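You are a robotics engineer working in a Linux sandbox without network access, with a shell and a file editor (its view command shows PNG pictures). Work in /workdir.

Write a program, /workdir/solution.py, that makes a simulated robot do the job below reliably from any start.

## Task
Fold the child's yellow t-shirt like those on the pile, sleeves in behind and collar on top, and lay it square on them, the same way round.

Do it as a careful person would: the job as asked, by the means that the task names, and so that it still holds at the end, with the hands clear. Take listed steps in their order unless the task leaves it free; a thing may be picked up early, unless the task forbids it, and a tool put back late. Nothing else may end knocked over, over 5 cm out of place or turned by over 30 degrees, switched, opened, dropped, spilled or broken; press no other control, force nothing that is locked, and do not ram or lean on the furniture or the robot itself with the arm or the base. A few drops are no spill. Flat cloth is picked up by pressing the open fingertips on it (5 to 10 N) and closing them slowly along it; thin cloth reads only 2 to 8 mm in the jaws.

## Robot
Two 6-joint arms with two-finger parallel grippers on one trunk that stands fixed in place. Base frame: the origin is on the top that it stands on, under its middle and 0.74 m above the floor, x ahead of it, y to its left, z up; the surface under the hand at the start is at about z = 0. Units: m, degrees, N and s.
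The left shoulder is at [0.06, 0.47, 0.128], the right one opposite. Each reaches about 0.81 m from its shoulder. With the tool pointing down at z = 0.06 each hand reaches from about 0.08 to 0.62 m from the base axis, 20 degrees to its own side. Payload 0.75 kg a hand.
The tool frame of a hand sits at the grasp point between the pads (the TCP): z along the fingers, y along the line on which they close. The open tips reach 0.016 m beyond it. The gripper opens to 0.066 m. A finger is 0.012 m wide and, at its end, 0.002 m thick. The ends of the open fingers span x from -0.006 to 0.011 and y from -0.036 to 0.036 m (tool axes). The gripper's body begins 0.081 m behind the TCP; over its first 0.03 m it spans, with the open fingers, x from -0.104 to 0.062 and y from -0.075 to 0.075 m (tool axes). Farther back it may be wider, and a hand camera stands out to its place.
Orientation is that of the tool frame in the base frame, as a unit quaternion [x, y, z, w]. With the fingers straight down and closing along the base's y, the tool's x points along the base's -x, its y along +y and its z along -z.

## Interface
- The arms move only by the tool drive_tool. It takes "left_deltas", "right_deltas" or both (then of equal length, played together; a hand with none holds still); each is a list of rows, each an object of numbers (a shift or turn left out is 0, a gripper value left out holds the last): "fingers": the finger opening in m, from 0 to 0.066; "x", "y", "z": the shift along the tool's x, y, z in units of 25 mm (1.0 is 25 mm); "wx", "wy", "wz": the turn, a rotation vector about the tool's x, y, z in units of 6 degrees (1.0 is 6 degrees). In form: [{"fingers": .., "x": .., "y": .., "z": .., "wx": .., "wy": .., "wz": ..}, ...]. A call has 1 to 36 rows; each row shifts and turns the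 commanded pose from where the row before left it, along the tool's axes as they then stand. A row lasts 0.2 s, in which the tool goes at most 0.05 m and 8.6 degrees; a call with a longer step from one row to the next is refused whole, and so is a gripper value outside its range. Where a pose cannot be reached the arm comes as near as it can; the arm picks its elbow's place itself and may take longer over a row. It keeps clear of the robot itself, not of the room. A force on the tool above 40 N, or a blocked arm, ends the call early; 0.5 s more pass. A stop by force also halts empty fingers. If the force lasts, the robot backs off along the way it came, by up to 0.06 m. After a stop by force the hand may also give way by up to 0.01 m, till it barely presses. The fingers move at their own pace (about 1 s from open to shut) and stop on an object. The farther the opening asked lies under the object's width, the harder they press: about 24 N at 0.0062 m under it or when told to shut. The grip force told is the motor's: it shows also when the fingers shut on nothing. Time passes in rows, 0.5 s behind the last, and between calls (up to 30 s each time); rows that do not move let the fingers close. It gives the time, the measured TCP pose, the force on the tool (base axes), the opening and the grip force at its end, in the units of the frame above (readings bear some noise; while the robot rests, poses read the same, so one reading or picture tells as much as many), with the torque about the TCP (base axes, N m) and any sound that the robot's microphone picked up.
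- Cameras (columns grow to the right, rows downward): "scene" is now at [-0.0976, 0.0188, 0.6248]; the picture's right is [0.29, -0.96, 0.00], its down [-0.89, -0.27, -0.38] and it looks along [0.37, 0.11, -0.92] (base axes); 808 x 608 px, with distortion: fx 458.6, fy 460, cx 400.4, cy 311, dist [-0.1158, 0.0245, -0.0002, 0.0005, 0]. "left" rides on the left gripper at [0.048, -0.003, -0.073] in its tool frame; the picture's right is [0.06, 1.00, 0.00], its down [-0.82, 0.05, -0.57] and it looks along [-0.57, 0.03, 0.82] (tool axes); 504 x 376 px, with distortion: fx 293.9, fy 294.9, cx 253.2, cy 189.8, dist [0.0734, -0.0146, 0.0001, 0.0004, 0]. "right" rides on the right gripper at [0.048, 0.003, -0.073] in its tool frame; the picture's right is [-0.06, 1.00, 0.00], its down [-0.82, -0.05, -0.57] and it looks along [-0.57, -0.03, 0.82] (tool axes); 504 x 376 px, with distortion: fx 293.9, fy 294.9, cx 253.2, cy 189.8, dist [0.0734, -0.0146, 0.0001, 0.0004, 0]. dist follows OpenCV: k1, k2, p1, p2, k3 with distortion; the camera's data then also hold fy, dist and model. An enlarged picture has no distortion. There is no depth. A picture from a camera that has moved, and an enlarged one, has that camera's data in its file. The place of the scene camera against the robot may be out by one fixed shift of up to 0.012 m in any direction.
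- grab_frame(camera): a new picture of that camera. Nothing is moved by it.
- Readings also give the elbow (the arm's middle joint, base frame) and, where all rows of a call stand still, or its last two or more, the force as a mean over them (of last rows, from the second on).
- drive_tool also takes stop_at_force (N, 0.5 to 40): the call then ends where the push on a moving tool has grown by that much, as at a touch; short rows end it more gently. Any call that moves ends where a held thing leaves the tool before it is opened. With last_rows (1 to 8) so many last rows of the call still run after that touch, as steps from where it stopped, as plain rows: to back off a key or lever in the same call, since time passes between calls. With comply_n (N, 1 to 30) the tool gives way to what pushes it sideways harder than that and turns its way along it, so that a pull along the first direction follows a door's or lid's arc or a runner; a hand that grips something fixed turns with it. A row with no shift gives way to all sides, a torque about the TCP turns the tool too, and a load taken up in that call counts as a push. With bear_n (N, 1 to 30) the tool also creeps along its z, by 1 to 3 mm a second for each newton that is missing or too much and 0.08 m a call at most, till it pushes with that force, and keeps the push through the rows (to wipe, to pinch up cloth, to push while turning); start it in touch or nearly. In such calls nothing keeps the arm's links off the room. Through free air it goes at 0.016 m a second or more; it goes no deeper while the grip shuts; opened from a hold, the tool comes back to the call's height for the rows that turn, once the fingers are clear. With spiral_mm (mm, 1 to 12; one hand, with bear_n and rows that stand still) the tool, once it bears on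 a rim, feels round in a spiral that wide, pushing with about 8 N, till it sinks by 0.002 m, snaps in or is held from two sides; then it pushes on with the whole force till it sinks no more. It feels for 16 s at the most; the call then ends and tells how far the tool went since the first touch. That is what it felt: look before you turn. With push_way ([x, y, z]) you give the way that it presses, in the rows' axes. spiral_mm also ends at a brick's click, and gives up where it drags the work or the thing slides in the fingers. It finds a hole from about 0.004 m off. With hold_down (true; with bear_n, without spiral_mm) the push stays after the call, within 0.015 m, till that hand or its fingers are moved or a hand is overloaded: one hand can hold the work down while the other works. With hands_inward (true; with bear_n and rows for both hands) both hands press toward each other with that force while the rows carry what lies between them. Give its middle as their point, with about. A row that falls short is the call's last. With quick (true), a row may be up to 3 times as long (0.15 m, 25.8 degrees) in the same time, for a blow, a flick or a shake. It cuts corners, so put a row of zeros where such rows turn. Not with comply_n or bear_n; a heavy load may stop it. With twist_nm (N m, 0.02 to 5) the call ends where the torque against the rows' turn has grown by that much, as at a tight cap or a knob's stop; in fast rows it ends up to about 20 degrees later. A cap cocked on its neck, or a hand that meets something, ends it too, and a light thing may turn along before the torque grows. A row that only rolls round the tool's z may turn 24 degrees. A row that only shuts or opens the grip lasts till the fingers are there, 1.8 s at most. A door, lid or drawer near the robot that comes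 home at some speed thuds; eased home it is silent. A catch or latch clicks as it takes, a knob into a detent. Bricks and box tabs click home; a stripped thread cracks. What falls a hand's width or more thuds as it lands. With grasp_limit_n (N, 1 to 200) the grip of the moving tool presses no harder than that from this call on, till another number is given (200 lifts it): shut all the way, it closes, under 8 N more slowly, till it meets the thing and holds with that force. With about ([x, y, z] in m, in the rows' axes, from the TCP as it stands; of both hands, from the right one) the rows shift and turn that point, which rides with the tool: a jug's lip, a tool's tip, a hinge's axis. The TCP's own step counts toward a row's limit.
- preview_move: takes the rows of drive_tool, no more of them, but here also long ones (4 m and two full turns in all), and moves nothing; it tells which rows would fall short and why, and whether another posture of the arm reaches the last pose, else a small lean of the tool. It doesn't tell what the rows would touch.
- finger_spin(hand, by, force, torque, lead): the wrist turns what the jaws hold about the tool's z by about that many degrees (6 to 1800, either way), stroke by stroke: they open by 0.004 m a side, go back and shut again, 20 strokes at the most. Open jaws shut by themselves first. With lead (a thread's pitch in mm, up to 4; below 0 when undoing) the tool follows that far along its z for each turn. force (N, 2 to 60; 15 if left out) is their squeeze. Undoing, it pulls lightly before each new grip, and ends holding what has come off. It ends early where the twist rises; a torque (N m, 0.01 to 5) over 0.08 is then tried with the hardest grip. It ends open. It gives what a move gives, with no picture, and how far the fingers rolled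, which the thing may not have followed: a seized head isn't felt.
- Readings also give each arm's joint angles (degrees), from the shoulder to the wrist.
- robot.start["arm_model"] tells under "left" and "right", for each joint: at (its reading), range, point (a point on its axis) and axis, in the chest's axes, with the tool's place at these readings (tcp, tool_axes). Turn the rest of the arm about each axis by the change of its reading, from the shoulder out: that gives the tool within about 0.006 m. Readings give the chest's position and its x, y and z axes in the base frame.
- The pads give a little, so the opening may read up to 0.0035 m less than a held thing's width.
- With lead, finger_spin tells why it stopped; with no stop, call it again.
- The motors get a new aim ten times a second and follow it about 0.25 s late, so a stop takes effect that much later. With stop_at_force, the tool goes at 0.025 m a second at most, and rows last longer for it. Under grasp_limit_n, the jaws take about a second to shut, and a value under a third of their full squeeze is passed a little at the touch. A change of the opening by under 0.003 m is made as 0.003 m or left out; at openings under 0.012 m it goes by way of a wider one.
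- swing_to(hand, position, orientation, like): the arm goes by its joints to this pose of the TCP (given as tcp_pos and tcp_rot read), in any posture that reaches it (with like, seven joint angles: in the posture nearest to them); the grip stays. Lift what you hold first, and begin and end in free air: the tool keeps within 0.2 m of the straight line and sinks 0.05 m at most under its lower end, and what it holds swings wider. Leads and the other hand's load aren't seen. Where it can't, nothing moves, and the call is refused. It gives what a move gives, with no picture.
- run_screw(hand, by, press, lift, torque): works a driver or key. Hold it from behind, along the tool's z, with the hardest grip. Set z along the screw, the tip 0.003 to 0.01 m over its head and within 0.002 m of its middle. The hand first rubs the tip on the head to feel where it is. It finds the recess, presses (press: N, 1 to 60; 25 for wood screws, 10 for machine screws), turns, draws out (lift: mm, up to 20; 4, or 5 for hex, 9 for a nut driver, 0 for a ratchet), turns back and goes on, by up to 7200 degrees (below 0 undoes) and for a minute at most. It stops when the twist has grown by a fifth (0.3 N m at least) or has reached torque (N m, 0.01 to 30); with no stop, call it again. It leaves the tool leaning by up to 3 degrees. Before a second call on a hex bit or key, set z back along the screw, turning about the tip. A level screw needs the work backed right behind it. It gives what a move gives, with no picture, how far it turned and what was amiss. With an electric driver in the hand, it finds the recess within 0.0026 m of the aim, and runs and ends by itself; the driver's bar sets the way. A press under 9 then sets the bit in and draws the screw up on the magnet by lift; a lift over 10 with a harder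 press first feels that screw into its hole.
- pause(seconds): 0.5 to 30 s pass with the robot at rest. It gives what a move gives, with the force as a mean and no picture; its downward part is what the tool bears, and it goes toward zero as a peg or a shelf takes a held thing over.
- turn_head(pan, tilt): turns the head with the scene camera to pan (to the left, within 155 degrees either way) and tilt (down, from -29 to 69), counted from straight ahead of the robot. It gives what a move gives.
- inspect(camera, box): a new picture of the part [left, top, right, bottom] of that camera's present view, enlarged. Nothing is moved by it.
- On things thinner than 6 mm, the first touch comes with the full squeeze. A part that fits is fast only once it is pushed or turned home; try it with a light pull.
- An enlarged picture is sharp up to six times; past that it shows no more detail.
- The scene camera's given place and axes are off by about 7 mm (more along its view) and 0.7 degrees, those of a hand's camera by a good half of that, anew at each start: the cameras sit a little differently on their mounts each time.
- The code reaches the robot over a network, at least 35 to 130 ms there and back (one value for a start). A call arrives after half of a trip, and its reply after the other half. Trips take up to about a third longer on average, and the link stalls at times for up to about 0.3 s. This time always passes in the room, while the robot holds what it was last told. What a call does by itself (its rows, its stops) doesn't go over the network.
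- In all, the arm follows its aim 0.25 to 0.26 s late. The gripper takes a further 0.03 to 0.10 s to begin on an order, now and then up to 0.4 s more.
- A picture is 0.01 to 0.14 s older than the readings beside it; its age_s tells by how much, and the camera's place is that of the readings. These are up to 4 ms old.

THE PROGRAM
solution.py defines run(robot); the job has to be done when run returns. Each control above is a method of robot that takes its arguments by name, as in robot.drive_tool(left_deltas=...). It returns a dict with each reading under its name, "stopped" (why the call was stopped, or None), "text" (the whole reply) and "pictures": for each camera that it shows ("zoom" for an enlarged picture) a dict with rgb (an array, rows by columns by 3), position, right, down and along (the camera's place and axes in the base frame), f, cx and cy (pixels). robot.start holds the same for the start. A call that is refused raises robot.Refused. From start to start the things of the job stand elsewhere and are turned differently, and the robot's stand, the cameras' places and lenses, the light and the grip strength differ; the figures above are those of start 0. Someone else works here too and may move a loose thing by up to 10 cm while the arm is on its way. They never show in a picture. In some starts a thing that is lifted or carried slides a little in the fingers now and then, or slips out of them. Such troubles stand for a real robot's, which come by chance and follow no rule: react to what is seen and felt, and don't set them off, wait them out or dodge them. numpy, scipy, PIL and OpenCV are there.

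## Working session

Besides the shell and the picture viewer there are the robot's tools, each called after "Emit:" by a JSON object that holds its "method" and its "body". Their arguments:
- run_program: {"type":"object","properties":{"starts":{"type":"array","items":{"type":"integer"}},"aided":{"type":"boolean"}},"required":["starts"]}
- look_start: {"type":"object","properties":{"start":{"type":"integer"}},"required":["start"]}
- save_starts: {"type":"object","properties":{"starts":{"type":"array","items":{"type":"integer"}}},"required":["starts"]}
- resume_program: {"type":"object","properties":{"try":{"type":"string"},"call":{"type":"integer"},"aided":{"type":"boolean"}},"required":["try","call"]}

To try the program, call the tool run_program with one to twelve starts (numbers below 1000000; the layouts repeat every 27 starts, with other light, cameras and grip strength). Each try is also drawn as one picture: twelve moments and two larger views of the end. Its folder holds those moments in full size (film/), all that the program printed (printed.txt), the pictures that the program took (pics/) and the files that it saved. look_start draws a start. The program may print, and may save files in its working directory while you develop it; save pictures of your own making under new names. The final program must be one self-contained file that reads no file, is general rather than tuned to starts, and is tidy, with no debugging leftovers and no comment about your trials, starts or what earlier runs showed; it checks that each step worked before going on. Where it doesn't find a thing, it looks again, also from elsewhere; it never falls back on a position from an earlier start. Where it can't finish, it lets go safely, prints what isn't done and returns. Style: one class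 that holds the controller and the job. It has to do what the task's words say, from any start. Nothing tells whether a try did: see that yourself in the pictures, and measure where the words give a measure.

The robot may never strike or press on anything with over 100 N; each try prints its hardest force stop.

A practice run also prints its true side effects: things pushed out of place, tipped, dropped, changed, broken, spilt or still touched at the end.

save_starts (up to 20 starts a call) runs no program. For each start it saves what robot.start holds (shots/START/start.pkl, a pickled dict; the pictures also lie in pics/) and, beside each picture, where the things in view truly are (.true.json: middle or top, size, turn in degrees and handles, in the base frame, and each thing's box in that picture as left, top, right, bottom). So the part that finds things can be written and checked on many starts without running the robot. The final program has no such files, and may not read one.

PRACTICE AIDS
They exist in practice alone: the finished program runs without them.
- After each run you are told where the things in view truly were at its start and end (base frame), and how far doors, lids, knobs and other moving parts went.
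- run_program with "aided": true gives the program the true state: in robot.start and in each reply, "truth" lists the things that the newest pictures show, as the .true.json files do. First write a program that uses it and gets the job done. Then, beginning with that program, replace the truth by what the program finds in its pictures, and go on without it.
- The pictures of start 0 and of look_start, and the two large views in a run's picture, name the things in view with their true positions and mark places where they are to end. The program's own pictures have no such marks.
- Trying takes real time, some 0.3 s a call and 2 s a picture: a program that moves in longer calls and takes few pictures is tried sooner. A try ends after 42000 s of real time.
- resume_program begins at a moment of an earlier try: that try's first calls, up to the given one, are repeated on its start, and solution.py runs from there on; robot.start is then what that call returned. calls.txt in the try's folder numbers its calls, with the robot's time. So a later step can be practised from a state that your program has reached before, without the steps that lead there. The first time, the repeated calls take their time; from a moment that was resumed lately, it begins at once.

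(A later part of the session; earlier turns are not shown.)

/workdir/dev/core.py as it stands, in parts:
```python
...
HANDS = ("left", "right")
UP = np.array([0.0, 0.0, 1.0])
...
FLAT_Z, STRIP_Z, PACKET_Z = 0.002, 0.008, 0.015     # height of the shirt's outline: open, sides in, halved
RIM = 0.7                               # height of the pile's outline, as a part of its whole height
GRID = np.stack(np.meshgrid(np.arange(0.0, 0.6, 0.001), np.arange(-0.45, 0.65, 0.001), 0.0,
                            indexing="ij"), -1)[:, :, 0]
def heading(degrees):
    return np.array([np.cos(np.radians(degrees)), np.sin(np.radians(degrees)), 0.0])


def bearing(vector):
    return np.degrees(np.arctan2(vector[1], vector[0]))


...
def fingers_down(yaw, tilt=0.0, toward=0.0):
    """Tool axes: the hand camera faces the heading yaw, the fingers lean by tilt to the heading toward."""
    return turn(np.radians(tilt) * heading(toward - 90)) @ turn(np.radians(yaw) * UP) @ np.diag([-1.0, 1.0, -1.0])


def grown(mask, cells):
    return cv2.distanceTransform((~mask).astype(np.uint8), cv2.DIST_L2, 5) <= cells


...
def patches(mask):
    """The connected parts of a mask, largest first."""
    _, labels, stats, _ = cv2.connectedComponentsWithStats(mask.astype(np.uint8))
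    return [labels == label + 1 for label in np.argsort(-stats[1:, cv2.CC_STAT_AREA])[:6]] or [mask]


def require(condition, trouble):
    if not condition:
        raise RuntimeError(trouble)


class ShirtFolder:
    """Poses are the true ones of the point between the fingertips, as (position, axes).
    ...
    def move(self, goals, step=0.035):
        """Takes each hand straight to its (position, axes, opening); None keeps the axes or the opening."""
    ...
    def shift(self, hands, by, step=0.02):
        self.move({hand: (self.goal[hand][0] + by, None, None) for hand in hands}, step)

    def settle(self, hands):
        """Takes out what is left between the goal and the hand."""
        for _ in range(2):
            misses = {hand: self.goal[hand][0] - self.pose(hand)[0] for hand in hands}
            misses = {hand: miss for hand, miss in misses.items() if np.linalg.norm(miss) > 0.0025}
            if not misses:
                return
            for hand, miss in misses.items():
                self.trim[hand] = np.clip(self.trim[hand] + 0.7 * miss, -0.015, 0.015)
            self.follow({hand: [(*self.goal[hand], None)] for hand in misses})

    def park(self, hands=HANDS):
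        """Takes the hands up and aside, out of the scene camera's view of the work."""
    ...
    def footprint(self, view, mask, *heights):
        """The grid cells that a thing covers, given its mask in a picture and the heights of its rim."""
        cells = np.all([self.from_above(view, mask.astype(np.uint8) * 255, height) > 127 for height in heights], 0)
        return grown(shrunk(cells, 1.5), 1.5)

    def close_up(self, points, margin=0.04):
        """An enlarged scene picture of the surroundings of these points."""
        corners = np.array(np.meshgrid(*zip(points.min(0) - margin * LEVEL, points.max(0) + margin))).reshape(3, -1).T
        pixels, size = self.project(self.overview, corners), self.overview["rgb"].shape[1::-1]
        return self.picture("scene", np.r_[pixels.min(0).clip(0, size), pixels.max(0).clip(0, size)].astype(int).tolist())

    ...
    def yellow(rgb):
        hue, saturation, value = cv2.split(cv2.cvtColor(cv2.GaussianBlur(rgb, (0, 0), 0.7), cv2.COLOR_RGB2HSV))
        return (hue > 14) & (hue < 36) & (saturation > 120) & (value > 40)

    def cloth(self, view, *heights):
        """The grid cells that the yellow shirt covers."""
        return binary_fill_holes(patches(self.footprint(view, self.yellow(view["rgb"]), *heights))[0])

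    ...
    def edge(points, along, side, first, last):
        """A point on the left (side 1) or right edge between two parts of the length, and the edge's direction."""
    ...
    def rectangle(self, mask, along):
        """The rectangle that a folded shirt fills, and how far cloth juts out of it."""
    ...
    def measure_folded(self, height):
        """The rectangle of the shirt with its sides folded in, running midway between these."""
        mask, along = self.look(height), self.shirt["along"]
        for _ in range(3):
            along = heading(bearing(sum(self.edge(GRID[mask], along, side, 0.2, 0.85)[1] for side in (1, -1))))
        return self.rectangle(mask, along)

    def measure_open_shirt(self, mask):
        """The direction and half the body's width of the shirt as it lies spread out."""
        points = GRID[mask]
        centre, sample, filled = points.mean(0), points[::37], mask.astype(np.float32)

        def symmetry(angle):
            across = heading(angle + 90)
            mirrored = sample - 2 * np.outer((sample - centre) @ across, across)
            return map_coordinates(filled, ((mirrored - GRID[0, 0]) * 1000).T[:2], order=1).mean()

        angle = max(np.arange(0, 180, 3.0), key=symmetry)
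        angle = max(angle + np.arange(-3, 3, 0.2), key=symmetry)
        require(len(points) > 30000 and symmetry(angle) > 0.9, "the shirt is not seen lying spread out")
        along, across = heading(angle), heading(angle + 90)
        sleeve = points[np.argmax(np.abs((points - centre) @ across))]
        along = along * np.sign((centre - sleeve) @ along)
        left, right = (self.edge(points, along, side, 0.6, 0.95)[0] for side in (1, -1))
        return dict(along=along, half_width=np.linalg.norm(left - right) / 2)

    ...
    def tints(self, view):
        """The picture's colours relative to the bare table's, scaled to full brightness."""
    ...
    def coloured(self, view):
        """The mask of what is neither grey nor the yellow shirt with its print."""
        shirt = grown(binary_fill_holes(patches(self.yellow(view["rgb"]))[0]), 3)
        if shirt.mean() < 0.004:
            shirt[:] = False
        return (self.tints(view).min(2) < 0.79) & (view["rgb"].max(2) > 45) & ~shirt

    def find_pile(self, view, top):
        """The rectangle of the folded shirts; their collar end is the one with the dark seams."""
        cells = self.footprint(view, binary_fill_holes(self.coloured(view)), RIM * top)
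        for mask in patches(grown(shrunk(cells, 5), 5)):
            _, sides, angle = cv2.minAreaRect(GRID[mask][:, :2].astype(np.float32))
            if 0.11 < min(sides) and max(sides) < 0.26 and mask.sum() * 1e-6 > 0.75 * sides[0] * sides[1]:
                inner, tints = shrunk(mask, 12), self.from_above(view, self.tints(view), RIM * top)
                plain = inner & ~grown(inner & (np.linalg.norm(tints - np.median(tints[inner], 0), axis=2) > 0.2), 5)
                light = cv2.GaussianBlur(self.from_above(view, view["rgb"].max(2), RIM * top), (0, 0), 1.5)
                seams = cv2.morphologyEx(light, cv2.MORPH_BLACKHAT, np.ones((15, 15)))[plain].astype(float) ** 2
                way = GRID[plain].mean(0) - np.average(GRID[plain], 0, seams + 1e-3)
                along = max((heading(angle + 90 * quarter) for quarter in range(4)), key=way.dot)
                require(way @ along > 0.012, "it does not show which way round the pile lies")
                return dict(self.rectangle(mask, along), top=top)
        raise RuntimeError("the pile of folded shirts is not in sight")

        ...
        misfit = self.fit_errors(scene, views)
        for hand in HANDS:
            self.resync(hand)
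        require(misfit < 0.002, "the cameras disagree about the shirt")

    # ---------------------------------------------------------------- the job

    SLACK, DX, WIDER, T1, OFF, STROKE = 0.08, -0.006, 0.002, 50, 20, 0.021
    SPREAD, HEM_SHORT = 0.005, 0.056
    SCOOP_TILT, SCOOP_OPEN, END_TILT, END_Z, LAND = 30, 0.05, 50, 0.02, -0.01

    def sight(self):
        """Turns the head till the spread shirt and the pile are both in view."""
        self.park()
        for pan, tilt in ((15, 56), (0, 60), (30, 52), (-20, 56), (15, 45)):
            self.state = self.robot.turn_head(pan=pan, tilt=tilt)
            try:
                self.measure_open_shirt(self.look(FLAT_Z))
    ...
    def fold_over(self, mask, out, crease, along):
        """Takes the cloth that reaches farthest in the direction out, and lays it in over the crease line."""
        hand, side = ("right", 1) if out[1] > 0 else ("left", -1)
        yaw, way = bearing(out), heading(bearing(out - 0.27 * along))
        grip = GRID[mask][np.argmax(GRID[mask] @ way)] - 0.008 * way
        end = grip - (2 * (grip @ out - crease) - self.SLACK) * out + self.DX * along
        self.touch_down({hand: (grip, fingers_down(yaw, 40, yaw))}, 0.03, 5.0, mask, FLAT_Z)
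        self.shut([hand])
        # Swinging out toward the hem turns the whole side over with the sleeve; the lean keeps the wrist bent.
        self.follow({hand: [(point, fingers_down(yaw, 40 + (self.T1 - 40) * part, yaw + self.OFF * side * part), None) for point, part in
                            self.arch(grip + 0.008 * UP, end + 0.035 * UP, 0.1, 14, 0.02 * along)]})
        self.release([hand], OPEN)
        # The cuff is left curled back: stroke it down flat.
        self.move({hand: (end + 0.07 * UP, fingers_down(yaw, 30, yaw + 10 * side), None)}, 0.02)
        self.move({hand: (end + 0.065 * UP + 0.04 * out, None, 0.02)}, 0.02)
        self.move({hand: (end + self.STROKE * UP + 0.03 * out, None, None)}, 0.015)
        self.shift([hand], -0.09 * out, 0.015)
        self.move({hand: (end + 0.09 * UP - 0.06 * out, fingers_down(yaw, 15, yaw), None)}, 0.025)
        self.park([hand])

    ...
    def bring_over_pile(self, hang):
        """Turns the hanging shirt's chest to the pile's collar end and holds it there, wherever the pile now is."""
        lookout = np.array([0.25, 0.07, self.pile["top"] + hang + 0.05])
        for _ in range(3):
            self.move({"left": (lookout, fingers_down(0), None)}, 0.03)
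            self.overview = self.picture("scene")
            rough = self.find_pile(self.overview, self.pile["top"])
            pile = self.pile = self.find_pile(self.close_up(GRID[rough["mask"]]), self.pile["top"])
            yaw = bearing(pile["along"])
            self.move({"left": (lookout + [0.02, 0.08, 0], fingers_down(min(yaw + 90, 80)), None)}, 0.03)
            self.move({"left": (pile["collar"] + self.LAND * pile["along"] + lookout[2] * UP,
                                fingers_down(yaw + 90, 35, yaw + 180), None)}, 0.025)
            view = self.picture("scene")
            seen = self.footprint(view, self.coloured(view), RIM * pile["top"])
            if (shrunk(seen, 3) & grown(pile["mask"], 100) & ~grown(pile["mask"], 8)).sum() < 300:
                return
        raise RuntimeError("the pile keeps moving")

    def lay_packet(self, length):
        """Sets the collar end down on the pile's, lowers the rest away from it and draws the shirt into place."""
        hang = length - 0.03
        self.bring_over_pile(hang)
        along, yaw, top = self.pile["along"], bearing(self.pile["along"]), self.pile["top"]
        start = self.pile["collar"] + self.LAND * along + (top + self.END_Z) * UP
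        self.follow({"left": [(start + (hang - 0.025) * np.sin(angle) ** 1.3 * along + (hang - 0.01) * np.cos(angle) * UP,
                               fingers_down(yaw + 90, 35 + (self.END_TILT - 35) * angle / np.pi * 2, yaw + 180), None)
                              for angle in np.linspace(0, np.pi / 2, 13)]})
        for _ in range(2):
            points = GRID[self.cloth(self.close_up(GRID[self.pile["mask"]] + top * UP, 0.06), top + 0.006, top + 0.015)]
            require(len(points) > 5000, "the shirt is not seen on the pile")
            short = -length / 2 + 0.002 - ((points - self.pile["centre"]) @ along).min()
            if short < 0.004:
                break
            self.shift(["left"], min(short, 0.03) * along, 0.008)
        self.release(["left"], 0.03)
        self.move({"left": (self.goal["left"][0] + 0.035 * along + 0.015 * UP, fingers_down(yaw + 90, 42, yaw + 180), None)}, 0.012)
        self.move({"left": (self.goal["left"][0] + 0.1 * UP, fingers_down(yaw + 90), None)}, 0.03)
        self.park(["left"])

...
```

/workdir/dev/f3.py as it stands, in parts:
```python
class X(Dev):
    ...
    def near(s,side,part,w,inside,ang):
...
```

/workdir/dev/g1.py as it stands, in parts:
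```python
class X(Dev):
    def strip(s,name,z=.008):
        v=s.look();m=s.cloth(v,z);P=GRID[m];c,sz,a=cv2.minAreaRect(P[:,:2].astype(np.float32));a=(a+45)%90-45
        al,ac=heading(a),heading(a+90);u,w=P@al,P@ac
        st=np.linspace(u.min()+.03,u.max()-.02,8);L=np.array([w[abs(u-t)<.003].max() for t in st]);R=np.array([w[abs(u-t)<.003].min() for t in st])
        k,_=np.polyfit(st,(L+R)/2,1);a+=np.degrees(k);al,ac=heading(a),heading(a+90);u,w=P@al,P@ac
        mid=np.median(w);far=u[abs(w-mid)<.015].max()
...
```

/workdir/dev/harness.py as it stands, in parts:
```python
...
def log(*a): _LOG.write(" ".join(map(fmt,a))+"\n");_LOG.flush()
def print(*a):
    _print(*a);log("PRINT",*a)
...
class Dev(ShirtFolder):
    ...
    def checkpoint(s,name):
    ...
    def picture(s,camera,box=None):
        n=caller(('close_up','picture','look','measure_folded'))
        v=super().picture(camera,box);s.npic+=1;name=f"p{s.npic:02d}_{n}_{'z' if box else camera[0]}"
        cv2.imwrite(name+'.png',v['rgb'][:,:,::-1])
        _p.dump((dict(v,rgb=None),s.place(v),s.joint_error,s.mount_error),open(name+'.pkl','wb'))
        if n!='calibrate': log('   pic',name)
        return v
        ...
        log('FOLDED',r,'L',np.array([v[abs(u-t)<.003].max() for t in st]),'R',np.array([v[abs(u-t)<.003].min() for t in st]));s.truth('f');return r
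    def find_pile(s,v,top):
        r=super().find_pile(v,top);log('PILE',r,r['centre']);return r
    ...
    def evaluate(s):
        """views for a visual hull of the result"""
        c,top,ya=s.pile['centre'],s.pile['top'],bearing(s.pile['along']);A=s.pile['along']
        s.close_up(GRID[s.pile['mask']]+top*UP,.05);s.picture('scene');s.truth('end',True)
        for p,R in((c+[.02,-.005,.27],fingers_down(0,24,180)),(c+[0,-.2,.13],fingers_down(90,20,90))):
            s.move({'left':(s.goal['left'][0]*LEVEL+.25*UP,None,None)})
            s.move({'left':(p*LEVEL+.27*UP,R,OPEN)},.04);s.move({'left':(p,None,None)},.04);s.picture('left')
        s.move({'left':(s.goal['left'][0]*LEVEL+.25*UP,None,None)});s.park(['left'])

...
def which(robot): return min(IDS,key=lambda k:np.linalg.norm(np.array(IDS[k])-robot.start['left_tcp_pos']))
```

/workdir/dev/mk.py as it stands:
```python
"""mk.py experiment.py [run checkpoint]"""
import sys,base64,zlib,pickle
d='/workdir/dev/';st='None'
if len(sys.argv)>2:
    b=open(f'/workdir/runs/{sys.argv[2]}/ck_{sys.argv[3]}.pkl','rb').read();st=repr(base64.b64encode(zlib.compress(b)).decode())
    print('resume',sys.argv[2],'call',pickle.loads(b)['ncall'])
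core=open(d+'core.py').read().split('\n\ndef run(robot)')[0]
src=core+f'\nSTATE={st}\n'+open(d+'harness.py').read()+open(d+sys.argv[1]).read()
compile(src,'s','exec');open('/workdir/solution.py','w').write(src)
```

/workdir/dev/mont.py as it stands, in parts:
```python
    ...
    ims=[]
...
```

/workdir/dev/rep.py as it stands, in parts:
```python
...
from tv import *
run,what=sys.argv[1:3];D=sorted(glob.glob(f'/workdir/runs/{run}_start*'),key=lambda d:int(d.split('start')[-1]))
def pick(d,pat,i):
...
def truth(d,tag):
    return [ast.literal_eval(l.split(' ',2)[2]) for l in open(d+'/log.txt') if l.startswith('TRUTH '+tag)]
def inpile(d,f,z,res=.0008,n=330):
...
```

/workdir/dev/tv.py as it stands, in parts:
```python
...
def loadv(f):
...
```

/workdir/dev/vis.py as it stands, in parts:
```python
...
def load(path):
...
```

View /workdir/c.png

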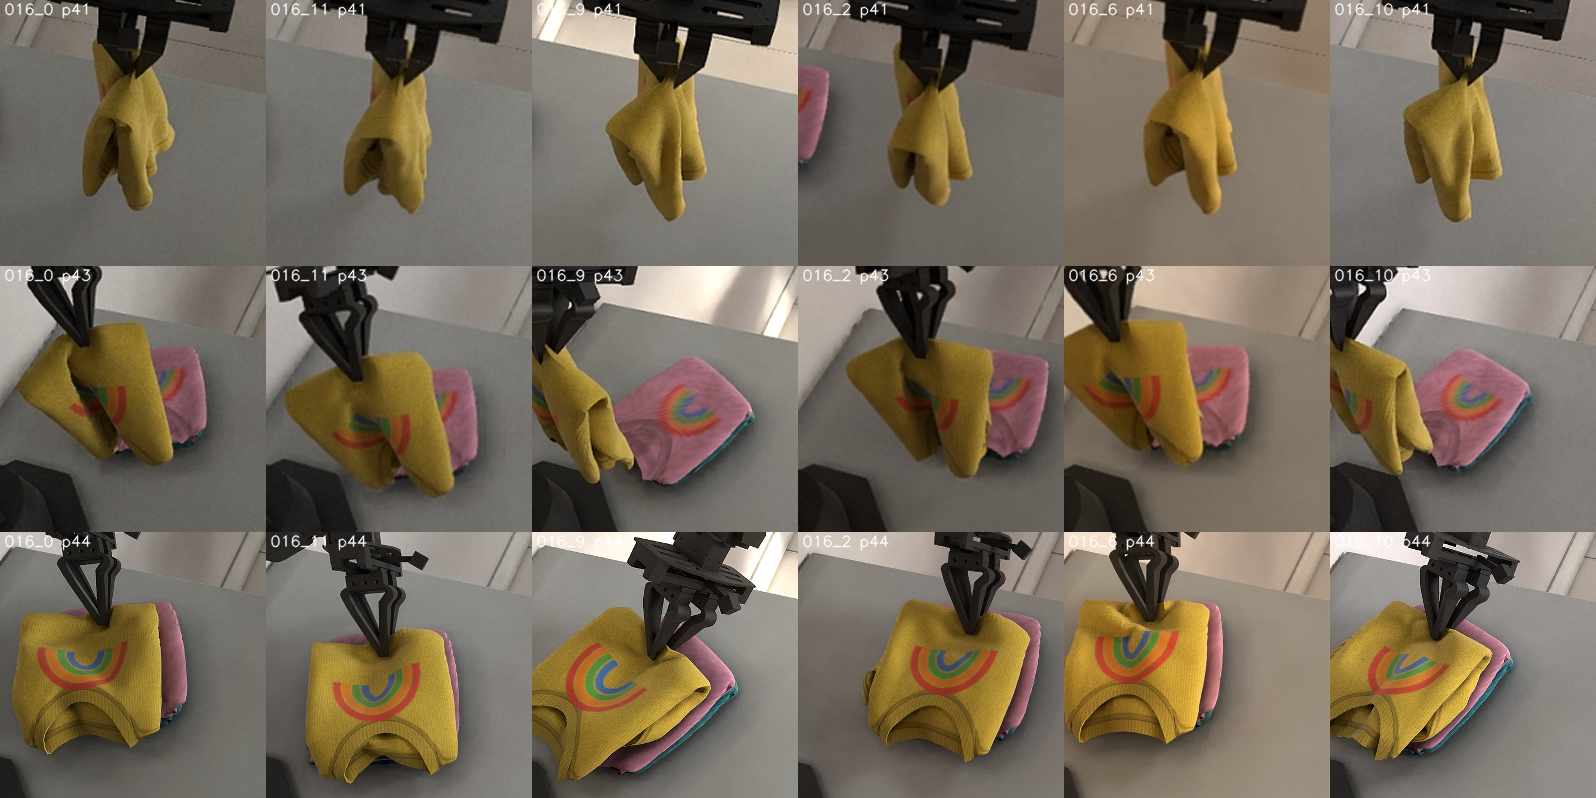

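```bash
cd /workdir/dev; cat > a1.py <<'E'
import sys,glob,re
from tv import *
run=sys.argv[1]
for d in sorted(glob.glob(f'/workdir/runs/{run}_start*'),key=lambda d:int(d.split('start')[-1])):
    F=sorted(glob.glob(d+'/p*_fold_side_z.png'));out=[]
    j,v=loadv(F[0]);m0=j.cloth(v,FLAT_Z);sh=j.measure_open_shirt(m0);A=sh['along'];B=np.cross(UP,A)
    l,r=(j.edge(GRID[m0],A,s,.6,.95)[0] for s in(1,-1));mid=(l+r)/2;u0=(GRID[m0]@A).min()
    print(d.split('start')[-1],open(d+'/log.txt').readline().strip(),'hw',round(sh['half_width']*1e3),'ang',round(bearing(A),1),'mid',(mid*1e3).round())
    for f,z in((F[0],FLAT_Z),(F[1],STRIP_Z),(F[3],STRIP_Z)):
        j,v=loadv(f);P=GRID[j.cloth(v,z)];u=P@A-u0;w=(P-mid)@B
        g=lambda s:[int(round(s*(s*w[abs(u-t)<.003]).max()*1e3)) for t in(.04,.1,.17,.25,.33)]
        c=u<u.min()+.012
        print('    L',g(1),'R',g(-1),'collar u',int(u.min()*1e3),'v',int(w[c].max()*1e3),int(w[c].min()*1e3))
E
python3 a1.py 016; grep -v calibr ../runs/016_start4/log.txt | sed -n '/CHECKPOINT open/,/CHECKPOINT half/p' | cut -c1-130
```

```text
0 {} hw 134 ang -0.4 mid [347.  22.   0.]
    L [132, 215, 134, 134, 134] R [-133, -217, -173, -135, -134] collar u 0 v 60 -63
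    L [84, 84, 86, 87, 90] R [-133, -208, -130, -130, -130] collar u -2 v 63 -56
    L [77, 78, 82, 84, 89] R [-76, -75, -73, -72, -70] collar u -1 v 59 -62
1 {'T1': 30, 'OFF': 0} hw 135 ang 0.4 mid [341.  24.   0.]
    L [134, 218, 175, 135, 135] R [-134, -218, -173, -135, -135] collar u 0 v 61 -63
    L [83, 85, 89, 94, 102] R [-136, -214, -134, -134, -133] collar u -1 v 59 -62
    L [75, 85, 84, 89, 97] R [-64, -64, -64, -67, -66] collar u -1 v 52 -62
2 {'SCOOP_OPEN': 0.06} hw 134 ang -0.2 mid [340.  21.   0.]
    L [131, 215, 134, 134, 134] R [-131, -216, -134, -134, -134] collar u 0 v 61 -60
    L [86, 85, 85, 86, 87] R [-132, -202, -128, -129, -130] collar u -2 v 65 -52
    L [78, 77, 80, 82, 83] R [-82, -81, -81, -82, -81] collar u -2 v 60 -59
3 {'WIDER': -0.002} hw 134 ang 0.4 mid [346.  22.   0.]
    L [134, 216, 135, 134, 134] R [-133, -217, -135, -135, -134] collar u 0 v 62 -61
    L [82, 79, 79, 79, 80] R [-132, -204, -127, -127, -126] collar u -2 v 68 -54
    L [73, 73, 74, 76, 78] R [-76, -77, -78, -79, -78] collar u -3 v 61 -60
4 {'SCOOP_TILT': 40, 'SCOOP_OPEN': 0.055} hw 134 ang 0.2 mid [344.  23.   0.]
    L [134, 216, 135, 134, 135] R [-132, -215, -134, -134, -133] collar u 0 v 63 -62
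    L [72, 75, 79, 86, 91] R [-132, -202, -127, -128, -129] collar u -1 v 65 -54
    L [63, 67, 74, 83, 89] R [-77, -79, -80, -82, -84] collar u -1 v 57 -61
5 {'STROKE': 0.019} hw 134 ang -0.4 mid [342.  19.   0.]
    L [134, 215, 134, 133, 134] R [-131, -216, -134, -134, -133] collar u 0 v 61 -62
    L [80, 80, 82, 85, 87] R [-133, -201, -128, -129, -131] collar u -1 v 63 -53
    L [73, 74, 78, 81, 85] R [-83, -83, -80, -82, -79] collar u -1 v 60 -59
6 {} hw 135 ang 0.4 mid [342.  23.   0.]
    L [133, 217, 174, 135, 134] R [-133, -217, -173, -135, -135] collar u 0 v 62 -64
    L [86, 87, 90, 92, 96] R [-132, -202, -126, -127, -129] collar u -1 v 68 -54
    L [78, 81, 85, 89, 95] R [-70, -71, -72, -77, -79] collar u -1 v 62 -59
7 {'T1': 55, 'OFF': 25, 'END_Z': 0.012} hw 134 ang -0.6 mid [348.  16.   0.]
    L [132, 215, 133, 134, 134] R [-136, -216, -135, -134, -133] collar u 0 v 63 -63
    L [84, 83, 84, 85, 86] R [-136, -202, -128, -129, -130] collar u -2 v 66 -55
    L [76, 76, 79, 82, 84] R [-82, -82, -82, -81, -81] collar u -1 v 60 -61
8 {'SCOOP_OPEN': 0.066} hw 134 ang 0.2 mid [341.  21.   0.]
    L [132, 216, 172, 134, 134] R [-131, -215, -135, -134, -133] collar u 0 v 59 -62
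    L [85, 86, 88, 93, 97] R [-132, -200, -127, -128, -129] collar u -2 v 65 -53
    L [77, 80, 83, 90, 96] R [-67, -69, -71, -72, -73] collar u -1 v 62 -59
9 {'T1': 40, 'OFF': 15, 'WIDER': 0.005} hw 134 ang 0.6 mid [346.  25.   0.]
    L [133, 216, 134, 134, 133] R [-132, -214, -134, -134, -134] collar u 0 v 60 -63
    L [84, 85, 86, 89, 91] R [-131, -202, -127, -127, -127] collar u -1 v 65 -55
    L [74, 78, 82, 86, 91] R [-79, -80, -80, -83, -86] collar u -2 v 57 -60
10 {'SCOOP_OPEN': 0.04} hw 134 ang 0.0 mid [344.  21.   0.]
    L [134, 216, 135, 134, 134] R [-133, -216, -134, -134, -134] collar u 0 v 64 -63
    L [69, 71, 75, 77, 79] R [-133, -202, -128, -129, -130] collar u -2 v 64 -55
    L [61, 65, 71, 75, 78] R [-87, -88, -88, -90, -91] collar u -1 v 57 -62
11 {'HEM_SHORT': 0.066} hw 133 ang -0.4 mid [347.  21.   0.]
    L [133, 213, 134, 133, 133] R [-132, -214, -133, -133, -133] collar u 0 v 60 -60
    L [83, 83, 84, 84, 86] R [-133, -200, -127, -129, -130] collar u -2 v 63 -52
    L [74, 74, 78, 79, 80] R [-75, -77, -76, -81, -82] collar u -2 v 58 -61
== CHECKPOINT open call 46
   pic p23_fold_side_s
   pic p24_fold_side_z
#49 touch_dow r t58 r66 [166 229  88] e [ 3 -2 -2] F [-2.9, -17.1, -1.6] op 30.1 
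#50 touch_dow r t59 r67 [167 231  42] e [3 0 2] F [0.8, 1.3, 2.6] op 30.1 
#51 settle r t60 r68 [166 231  39] e [ 3  0 -1] F [0.8, 0.6, 3.1] op 30.1 
#52 settle r t61 r69 [163 230  37] e [ 0 -1 -3] F [1.1, 5.8, 2.0] op 30.1 
   pic p25_touch_down_s
#54 touch_dow r t62 r82 [164 235   7] e [ 1  3 11] F [-1.6, -7.2, 8.2] op 30.1 
#55 shut r t68 r199 [168 235   8] e [ 4  4 12] F [1.6, 1.7, 7.2] op 3.4 
#56 fold_over r t71 r271 [159  57  38] e [0 1 3] F [0.8, 4.0, 1.5] op 3.4 
#57 release r t73 r302 [159  56  38] e [0 1 3] F [-0.7, -0.7, -0.8] op 66.0 
#58 fold_over r t74 r318 [162  54  67] e [ 3 -2 -3] F [0.7, 0.9, -4.4] op 66.0 
#59 fold_over r t76 r322 [163  93  65] e [ 5 -2  0] F [-1.5, -9.8, -0.2] op 19.5 
#60 fold_over r t77 r323 [160  86  22] e [1 1 1] F [-0.6, 1.0, 3.6] op 19.5 
#61 fold_over r t79 r351 [161  -5  20] e [ 2 -1 -1] F [1.9, 8.0, -2.4] op 19.5 
#62 fold_over r t80 r376 [161  -6  91] e [ 2 -2  1] F [-1.5, -4.8, -1.5] op 19.5 
   pic p26_fold_side_s
   pic p27_fold_side_z
== CHECKPOINT one call 65
   pic p28_fold_side_s
   pic p29_fold_side_z
#68 touch_dow l t87 r391 [ 159 -176   88] e [ 1  1 -2] F [-3.3, 11.4, 0.0] op 30.1 
#69 touch_dow l t88 r392 [ 158 -177   39] e [ 0  1 -1] F [0.3, -1.7, 2.7] op 30.1 
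   pic p30_touch_down_s
#71 touch_dow l t89 r406 [ 159 -180    4] e [ 0 -3  8] F [-2.6, 5.6, 8.2] op 30.1 
#72 shut l t95 r540 [ 163 -180    4] e [ 5 -3  8] F [-1.5, 8.2, 6.3] op 3.4 
#73 fold_over l t98 r613 [156  -5  36] e [ 2 -1  1] F [0.4, -2.6, 3.3] op 3.4 
#74 release l t100 r643 [155  -4  34] e [ 1  0 -1] F [-0.4, -0.8, 0.8] op 66.0 
#75 fold_over l t101 r667 [155  -3  67] e [ 1  1 -3] F [0.5, 1.1, -5.0] op 66.0 
#76 fold_over l t102 r668 [156 -42  63] e [ 3  2 -2] F [-2.0, 8.5, 0.1] op 19.8 
#77 fold_over l t104 r669 [153 -35  23] e [ 0 -1  2] F [-1.2, -2.1, 3.9] op 19.8 
#78 fold_over l t106 r701 [158  55  22] e [ 3 -1  1] F [1.8, -8.1, -2.2] op 19.8 
#79 fold_over l t107 r722 [156  58  89] e [ 2  1 -1] F [0.2, 0.1, -4.1] op 19.8 
   pic p31_fold_side_s
   pic p32_fold_side_z
== CHECKPOINT two call 82
   pic p33_fold_in_half_s
   pic p34_fold_in_half_z
FOLDED length=0.3514 width=0.1571 jut=0.0175 collar=[64 13  0] end=[416  27   0] ang=2.3 L [69 72 75 78 82 84 86] R [-68 -72 -74 -
TRUTH f {'name': 'yellow t-shirt', 'centre': [0.242, 0.016, 0.007], 'corners': [[0.079, 0.078, 0.008], [0.089, -0.058, 0.01], [0.4
#85 touch_dow l t114 r732 [400  95  92] e [ 0 -1  2] F [-7.2, 7.5, 0.8] op 36.0 
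#85 touch_dow r t114 r732 [407 -46  92] e [ 1 -1  2] F [-7.7, -7.9, -2.1] op 36.0 
#86 touch_dow l t116 r733 [400  93  43] e [ 0 -3  3] F [0.9, -0.5, 2.6] op 36.0 
#86 touch_dow r t116 r733 [407 -46  42] e [ 1 -1  2] F [1.5, 1.1, 3.6] op 36.0 
#87 settle l t116 r734 [399  94  40] e [ 0 -2  0] F [0.8, -1.2, 2.2] op 36.0 
#87 settle r t116 r734 [406 -45  40] e [0 0 0] F [0.6, -0.1, 1.9] op 36.0 
   pic p35_touch_down_s
#89 touch_dow l t118 r753 [401  94   1] e [ 1 -2  5] F [-0.2, -0.2, 6.6] op 36.0 
#89 touch_dow r t118 r753 [408 -42   5] e [3 3 9] F [0.2, -1.5, 9.9] op 36.0 
#90 shut l t124 r908 [402  93   1] e [ 2 -3  5] F [3.8, -2.4, 6.6] op 7.7 
#90 shut r t124 r908 [405 -38   5] e [0 6 9] F [-1.4, -0.8, 8.4] op 4.0 
#91 fold_in_h l t125 r947 [445  97  14] e [ 0 -1  2] F [-9.5, 5.4, -1.3] op 3.4 
#91 fold_in_h r t125 r947 [449 -40  13] e [-2  3  1] F [-9.8, -8.2, 0.0] op 3.7 
#92 fold_in_h l t129 r1065 [167  91  41] e [4 0 1] F [0.6, -1.7, 3.0] op 3.4 
#92 fold_in_h r t129 r1065 [172 -59  42] e [3 0 2] F [0.1, 1.2, 3.1] op 3.7 
#93 release l t131 r1109 [166  93  38] e [ 3  1 -2] F [0.4, 0.4, 1.3] op 45.3 
#93 release r t131 r1109 [172 -61  40] e [ 3 -1  0] F [0.7, 0.6, 3.0] op 45.0 
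#94 fold_in_h l t132 r1147 [146  92 110] e [3 1 0] F [0.9, 0.0, -4.1] op 45.3 
#94 fold_in_h r t132 r1147 [153 -62 110] e [ 4 -2  0] F [1.6, -0.1, -3.9] op 45.0 
   pic p36_fold_in_half_s
   pic p37_fold_in_half_z
FOLDED length=0.1878 width=0.1659 jut=0.0080 collar=[105  14   0] end=[292  30   0] ang=5.0 L [86 86 85 83 82 79 76] R [-91 -86 -8
TRUTH f {'name': 'yellow t-shirt', 'centre': [0.217, 0.022, 0.011], 'corners': [[0.101, 0.095, 0.006], [0.133, -0.079, 0.006], [0.
== CHECKPOINT half call 97
```

```bash
cd /workdir/dev; python3 - <<'E'
import cv2,numpy as np,glob
from tv import *
rows=[]
for s in (2,6,7,10):
    d=f'/workdir/runs/016_start{s}'
    f=sorted(glob.glob(d+'/p*evaluate_l.png'));z=glob.glob(d+'/p*evaluate_z.png')[0]
    ims=[]
    for g in (z,f[0]):
        im=cv2.imread(g);m=patches(ShirtFolder.yellow(np.ascontiguousarray(im[:,:,::-1])))[0];ys,xs=np.nonzero(m);c=np.array([(xs.min()+xs.max())/2,(ys.min()+ys.max())/2]);k=400/(1.15*max(np.ptp(xs),np.ptp(ys)))
        ims.append(cv2.warpAffine(im,np.array([[k,0,200-k*c[0]],[0,k,200-k*c[1]]]),(400,400),flags=cv2.INTER_CUBIC))
    rows.append(np.vstack(ims))
cv2.imwrite('/workdir/c.png',np.hstack(rows))
E
```

```text
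(no output)
```

View /workdir/c.png

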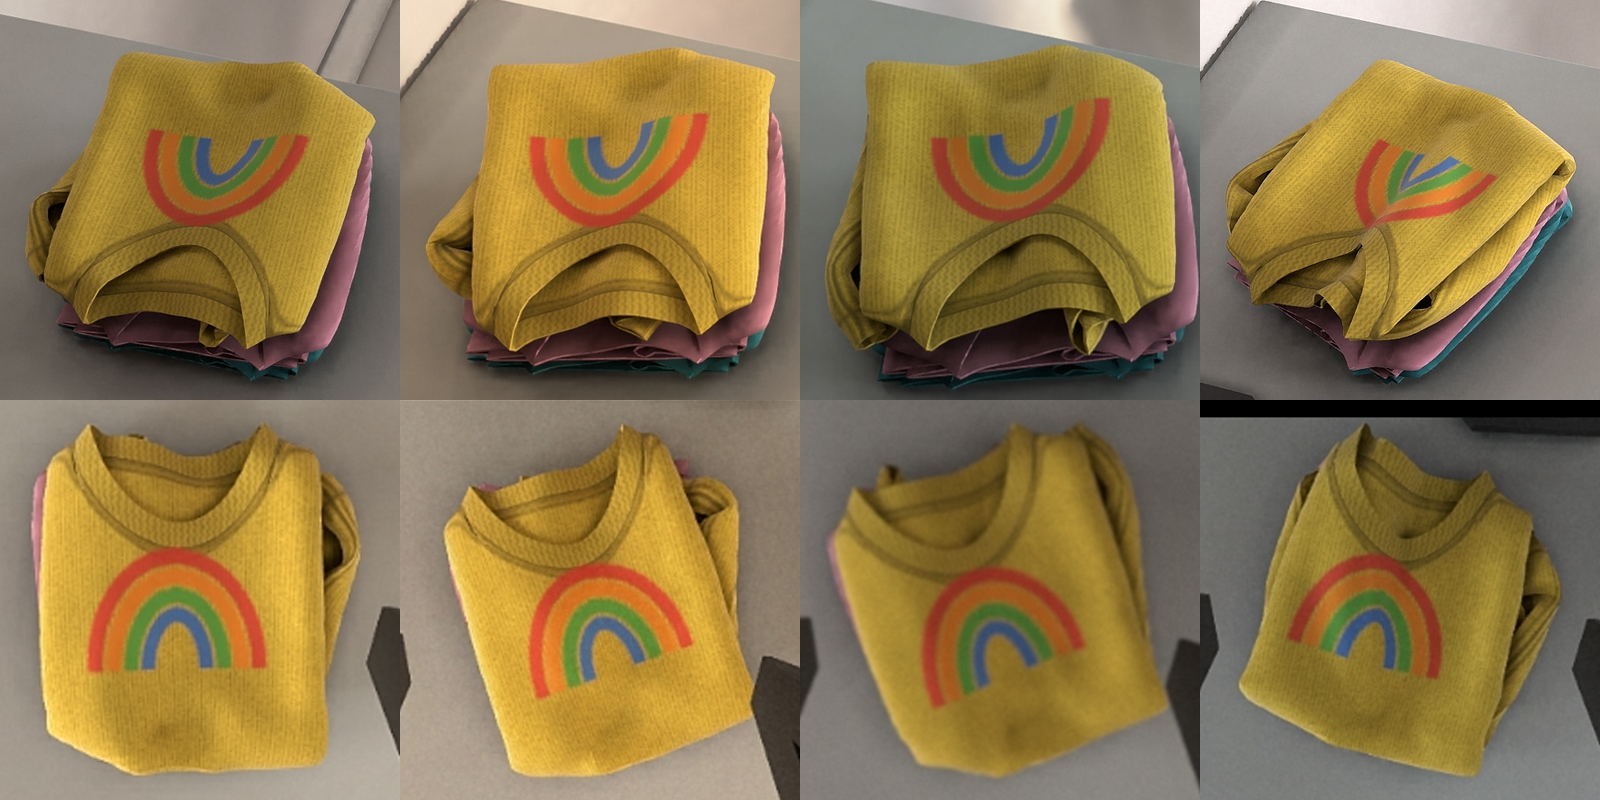

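```bash
cd /workdir/dev; cat > a2.py <<'E'
import sys,glob,re,ast
from tv import *
from mont import mont
run=sys.argv[1];ims=[]
for d in sorted(glob.glob(f'/workdir/runs/{run}_start*'),key=lambda d:int(d.split('start')[-1])):
    Z=glob.glob(d+'/p*_evaluate_z.png')
    if not Z: continue
    pile=pickle.load(open(d+'/ck_laid.pkl','rb'))['pile'];top_=pile['top'];A,B=pile['along'],pile['across']
    j,v=loadv(Z[0]);m=j.cloth(v,top_+.006,top_+.018);P=GRID[m]-pile['centre'];u,w=P@A*1e3,P@B*1e3
    E=[ast.literal_eval(l.split(' ',2)[2]) for l in open(d+'/log.txt') if l.startswith('TRUTH end')]
    T=[t for t in E if 'pink' in t['name']][0];Y=[t for t in E if 'yellow' in t['name']][0];a=heading(T['yaw']-90);M=np.array([a,np.cross(UP,a)]);C=(np.array(Y['corners'])-T['centre'])@M.T*1e3
    far=C[C[:,0]>0];near=C[C[:,0]<0]
    st=[-55,-20,20,55]
    print(d.split('start')[-1],f"u {u.min():.0f} {u.max():.0f} L",[int(w[abs(u-t)<3].max()) for t in st],'R',[int(w[abs(u-t)<3].min()) for t in st],'| true near',np.sort(near[:,1]).round(),'far',np.sort(far[:,1]).round(),'u',C[:,0].min().round(),C[:,0].max().round(),'pile err',((pile['centre']-T['centre'])@M.T*1e3).round(),top_)
E
python3 a2.py 016
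```

```text
0 u -91 98 L [87, 93, 90, 92] R [-58, -58, -56, -54] | true near [-58.  85.] far [-54.  89.] u -74.0 86.0 pile err [7. 4.] 0.03799999999999998
1 u -92 105 L [80, 82, 46, 88] R [-47, -53, -71, -48] | true near [-50.  47.] far [-51.  91.] u -97.0 83.0 pile err [-8.  3.] 0.04399999999999998
2 u -86 103 L [87, 95, 81, 84] R [-68, -69, -68, -67] | true near [-66.  85.] far [-70.  82.] u -68.0 86.0 pile err [-1.  4.] 0.03399999999999998
3 u -90 94 L [65, 79, 71, 75] R [-78, -76, -73, -70] | true near [-75.  52.] far [-64.  75.] u -83.0 76.0 pile err [3. 4.] 0.035999999999999976
5 u -99 83 L [71, 84, 74, 75] R [-74, -75, -74, -68] | true near [-68.  55.] far [-64.  73.] u -90.0 75.0 pile err [3. 2.] 0.035999999999999976
6 u -88 101 L [73, 86, 73, 78] R [-75, -74, -72, -68] | true near [-73.  54.] far [-65.  78.] u -79.0 83.0 pile err [-2.  7.] 0.03799999999999998
7 u -88 99 L [89, 91, 84, 81] R [-71, -72, -71, -68] | true near [-68.  79.] far [-66.  81.] u -74.0 83.0 pile err [ 9. -4.] 0.035999999999999976
8 u -92 88 L [78, 76, 80, 93] R [-72, -69, -64, -58] | true near [-76.  66.] far [-59.  84.] u -80.0 73.0 pile err [-3.  3.] 0.035999999999999976
9 u -87 89 L [73, 85, 89, 94] R [-55, -74, -78, -76] | true near [-58.  68.] far [-71.  86.] u -77.0 79.0 pile err [-2. 10.] 0.03299999999999998
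10 u -88 94 L [75, 83, 79, 80] R [-72, -80, -80, -73] | true near [-52.  75.] far [-68.  85.] u -81.0 85.0 pile err [0. 6.] 0.03399999999999998
11 u -90 97 L [63, 69, 70, 73] R [-83, -79, -76, -71] | true near [-80.  57.] far [-67.  72.] u -80.0 78.0 pile err [6. 1.] 0.03399999999999998
```

```bash
cd /workdir/dev; cp core.py core_016.py; python3 - <<'E'
s=open('core.py').read()
def rep(a,b):
    global s
    assert s.count(a)==1,a
    s=s.replace(a,b)
rep('''                plain = inner & ~grown(inner & (np.linalg.norm(tints - np.median(tints[inner], 0), axis=2) > 0.2), 5)
''','''                tint = np.median(tints[inner], 0)
                plain = inner & ~grown(inner & (np.linalg.norm(tints - tint, axis=2) > 0.2), 5)
''')
rep("return dict(self.rectangle(mask, along), top=top)","return dict(self.rectangle(mask, along), top=top, tint=tint)")
rep('''            seen = self.footprint(view, self.coloured(view), RIM * pile["top"])
''','''            alike = np.linalg.norm(self.tints(view) - pile["tint"], axis=2) < 0.12
            seen = self.footprint(view, self.coloured(view) & alike, RIM * pile["top"])
''')
rep("SPREAD, HEM_SHORT = 0.005, 0.056","SPREAD, HEM_SHORT, BULGE, ARCH, OVER = 0.005, 0.068, 0.02, 0.1, (0, 0)")
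rep("0.008 * UP, end + 0.035 * UP, 0.1, 14, 0.02 * along)]})\n","0.008 * UP, end + 0.035 * UP - self.OVER[0] * out - self.OVER[1] * along, self.ARCH, 14, self.BULGE * along)]})\n        if any(self.OVER):\n            self.move({hand: (end + 0.035 * UP, None, None)}, 0.01)\n")
rep('''        for _ in range(2):
            points = GRID[self.cloth(self.close_up(GRID[self.pile["mask"]] + top * UP, 0.06), top + 0.006, top + 0.015)]
            require(len(points) > 5000, "the shirt is not seen on the pile")
            short = -length / 2 + 0.002 - ((points - self.pile["centre"]) @ along).min()
            if short < 0.004:
                break
            self.shift(["left"], min(short, 0.03) * along, 0.008)
''','''        for _ in range(3):
            laid = self.measure_laid()
            short = (self.pile["centre"] - laid["collar"]) @ along - length / 2 + 0.002
            aside = (self.pile["centre"] - laid["centre"]) @ self.pile["across"]
            if short < 0.004:
                break
            pull = min(short, 0.025)
            self.shift(["left"], pull * along + np.clip(aside, -pull / 2, pull / 2) * self.pile["across"], 0.008)
''')
rep('''    def measure_open_shirt(self, mask):''','''    def measure_laid(self):
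        """The rectangle of the shirt on the pile, running as the pile does."""
        top = self.pile["top"]
        mask = self.cloth(self.close_up(GRID[self.pile["mask"]] + top * UP, 0.06), top + 0.006, top + 0.018)
        require(mask.sum() > 8000, "the shirt is not seen on the pile")
        return self.rectangle(mask, self.pile["along"])

    def measure_open_shirt(self, mask):''')
rep('''start = self.pile["collar"] + self.LAND * along +''','''start = self.pile["collar"] + self.LAND * along - 0.004 * self.pile["across"] +''')
rep("30, 0.05, 50, 0.02, -0.01","30, 0.05, 50, 0.02, -0.004")
open('core.py','w').write(s)
h=open('harness.py').read()
h=h.replace("('close_up','picture','look','measure_folded')","('close_up','picture','look','measure_folded','measure_laid')")
h=h.replace("    def find_pile(s,v,top):","""    def measure_laid(s):
        r=super().measure_laid();M=np.array([s.pile['along'],s.pile['across']]);log('LAID',r,'off',M@(r['centre']-s.pile['centre']),'collar',M@(r['collar']-s.pile['centre']));return r
    def find_pile(s,v,top):""")
h=h.replace("(c+[0,-.2,.13],fingers_down(90,20,90))","")
open('harness.py','w').write(h)
E
cat > h2.py <<'E'
class X(Dev):
    ROLL=None
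    def fold_side(s,side):
        s.checkpoint('open' if side>0 else 'one');super().fold_side(side)
    def release(s,hands,opening):
        if opening>.04: s.held()
        super().release(hands,opening)
    def held(s): s.close_up(np.array([[.08,-.1,0],[.42,.14,0]]))
    def roll(s):
        strip=s.measure_folded(STRIP_Z);along,across,yaw=strip['along'],strip['across'],bearing(strip['along']);sides=dict(zip(HANDS,(1,-1)))
        corners={h:s.edge(GRID[strip['mask']],along,sd,.85,.95)[0] for h,sd in sides.items()}
        P={h:c+((strip['end']-c)@along-.03)*along-.006*sides[h]*across for h,c in corners.items()}
        s.move({h:(P[h]+.09*UP,fingers_down(yaw+90*sd,20,yaw-90*sd),.045) for h,sd in sides.items()},.04)
        s.shift(HANDS,-.05*UP);s.settle(HANDS)
        s.move({h:(P[h]+s.ROLL*UP,None,None) for h in HANDS},.012)
        s.move({h:(P[h]+s.ROLL*UP-.028*sd*across,None,None) for h,sd in sides.items()},.006)
        s.shift(HANDS,.07*UP);s.park()
    def fold_in_half(s):
        s.checkpoint('two')
        if s.ROLL: s.roll()
        super().fold_in_half()
    def stack(s):
        s.checkpoint('half');super().stack();s.measure_laid();s.checkpoint('laid');s.evaluate()
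V={0:dict(DX=-.018),1:dict(DX=-.03),2:dict(DX=-.042),3:dict(DX=-.018,OVER=(.03,0)),4:dict(OVER=(.045,0)),5:dict(DX=-.012,OVER=(.01,.04)),6:dict(DX=-.03,BULGE=0),7:dict(DX=-.018,BULGE=.045),8:dict(DX=-.012,ROLL=.009),9:dict(DX=-.012,ROLL=.005),10:dict(DX=-.03,ARCH=.07),11:dict(DX=-.018,ARCH=.13)}
def run(robot):
    s=X(robot);v=V[which(robot)];log(v);s.__dict__.update(v);s.run()
E
grep -n "for p,R in" harness.py; python3 mk.py h2.py; python3 -m pyflakes /workdir/solution.py 2>/dev/null | head
```

```text
73:        for p,R in((c+[.02,-.005,.27],fingers_down(0,24,180)),):
```

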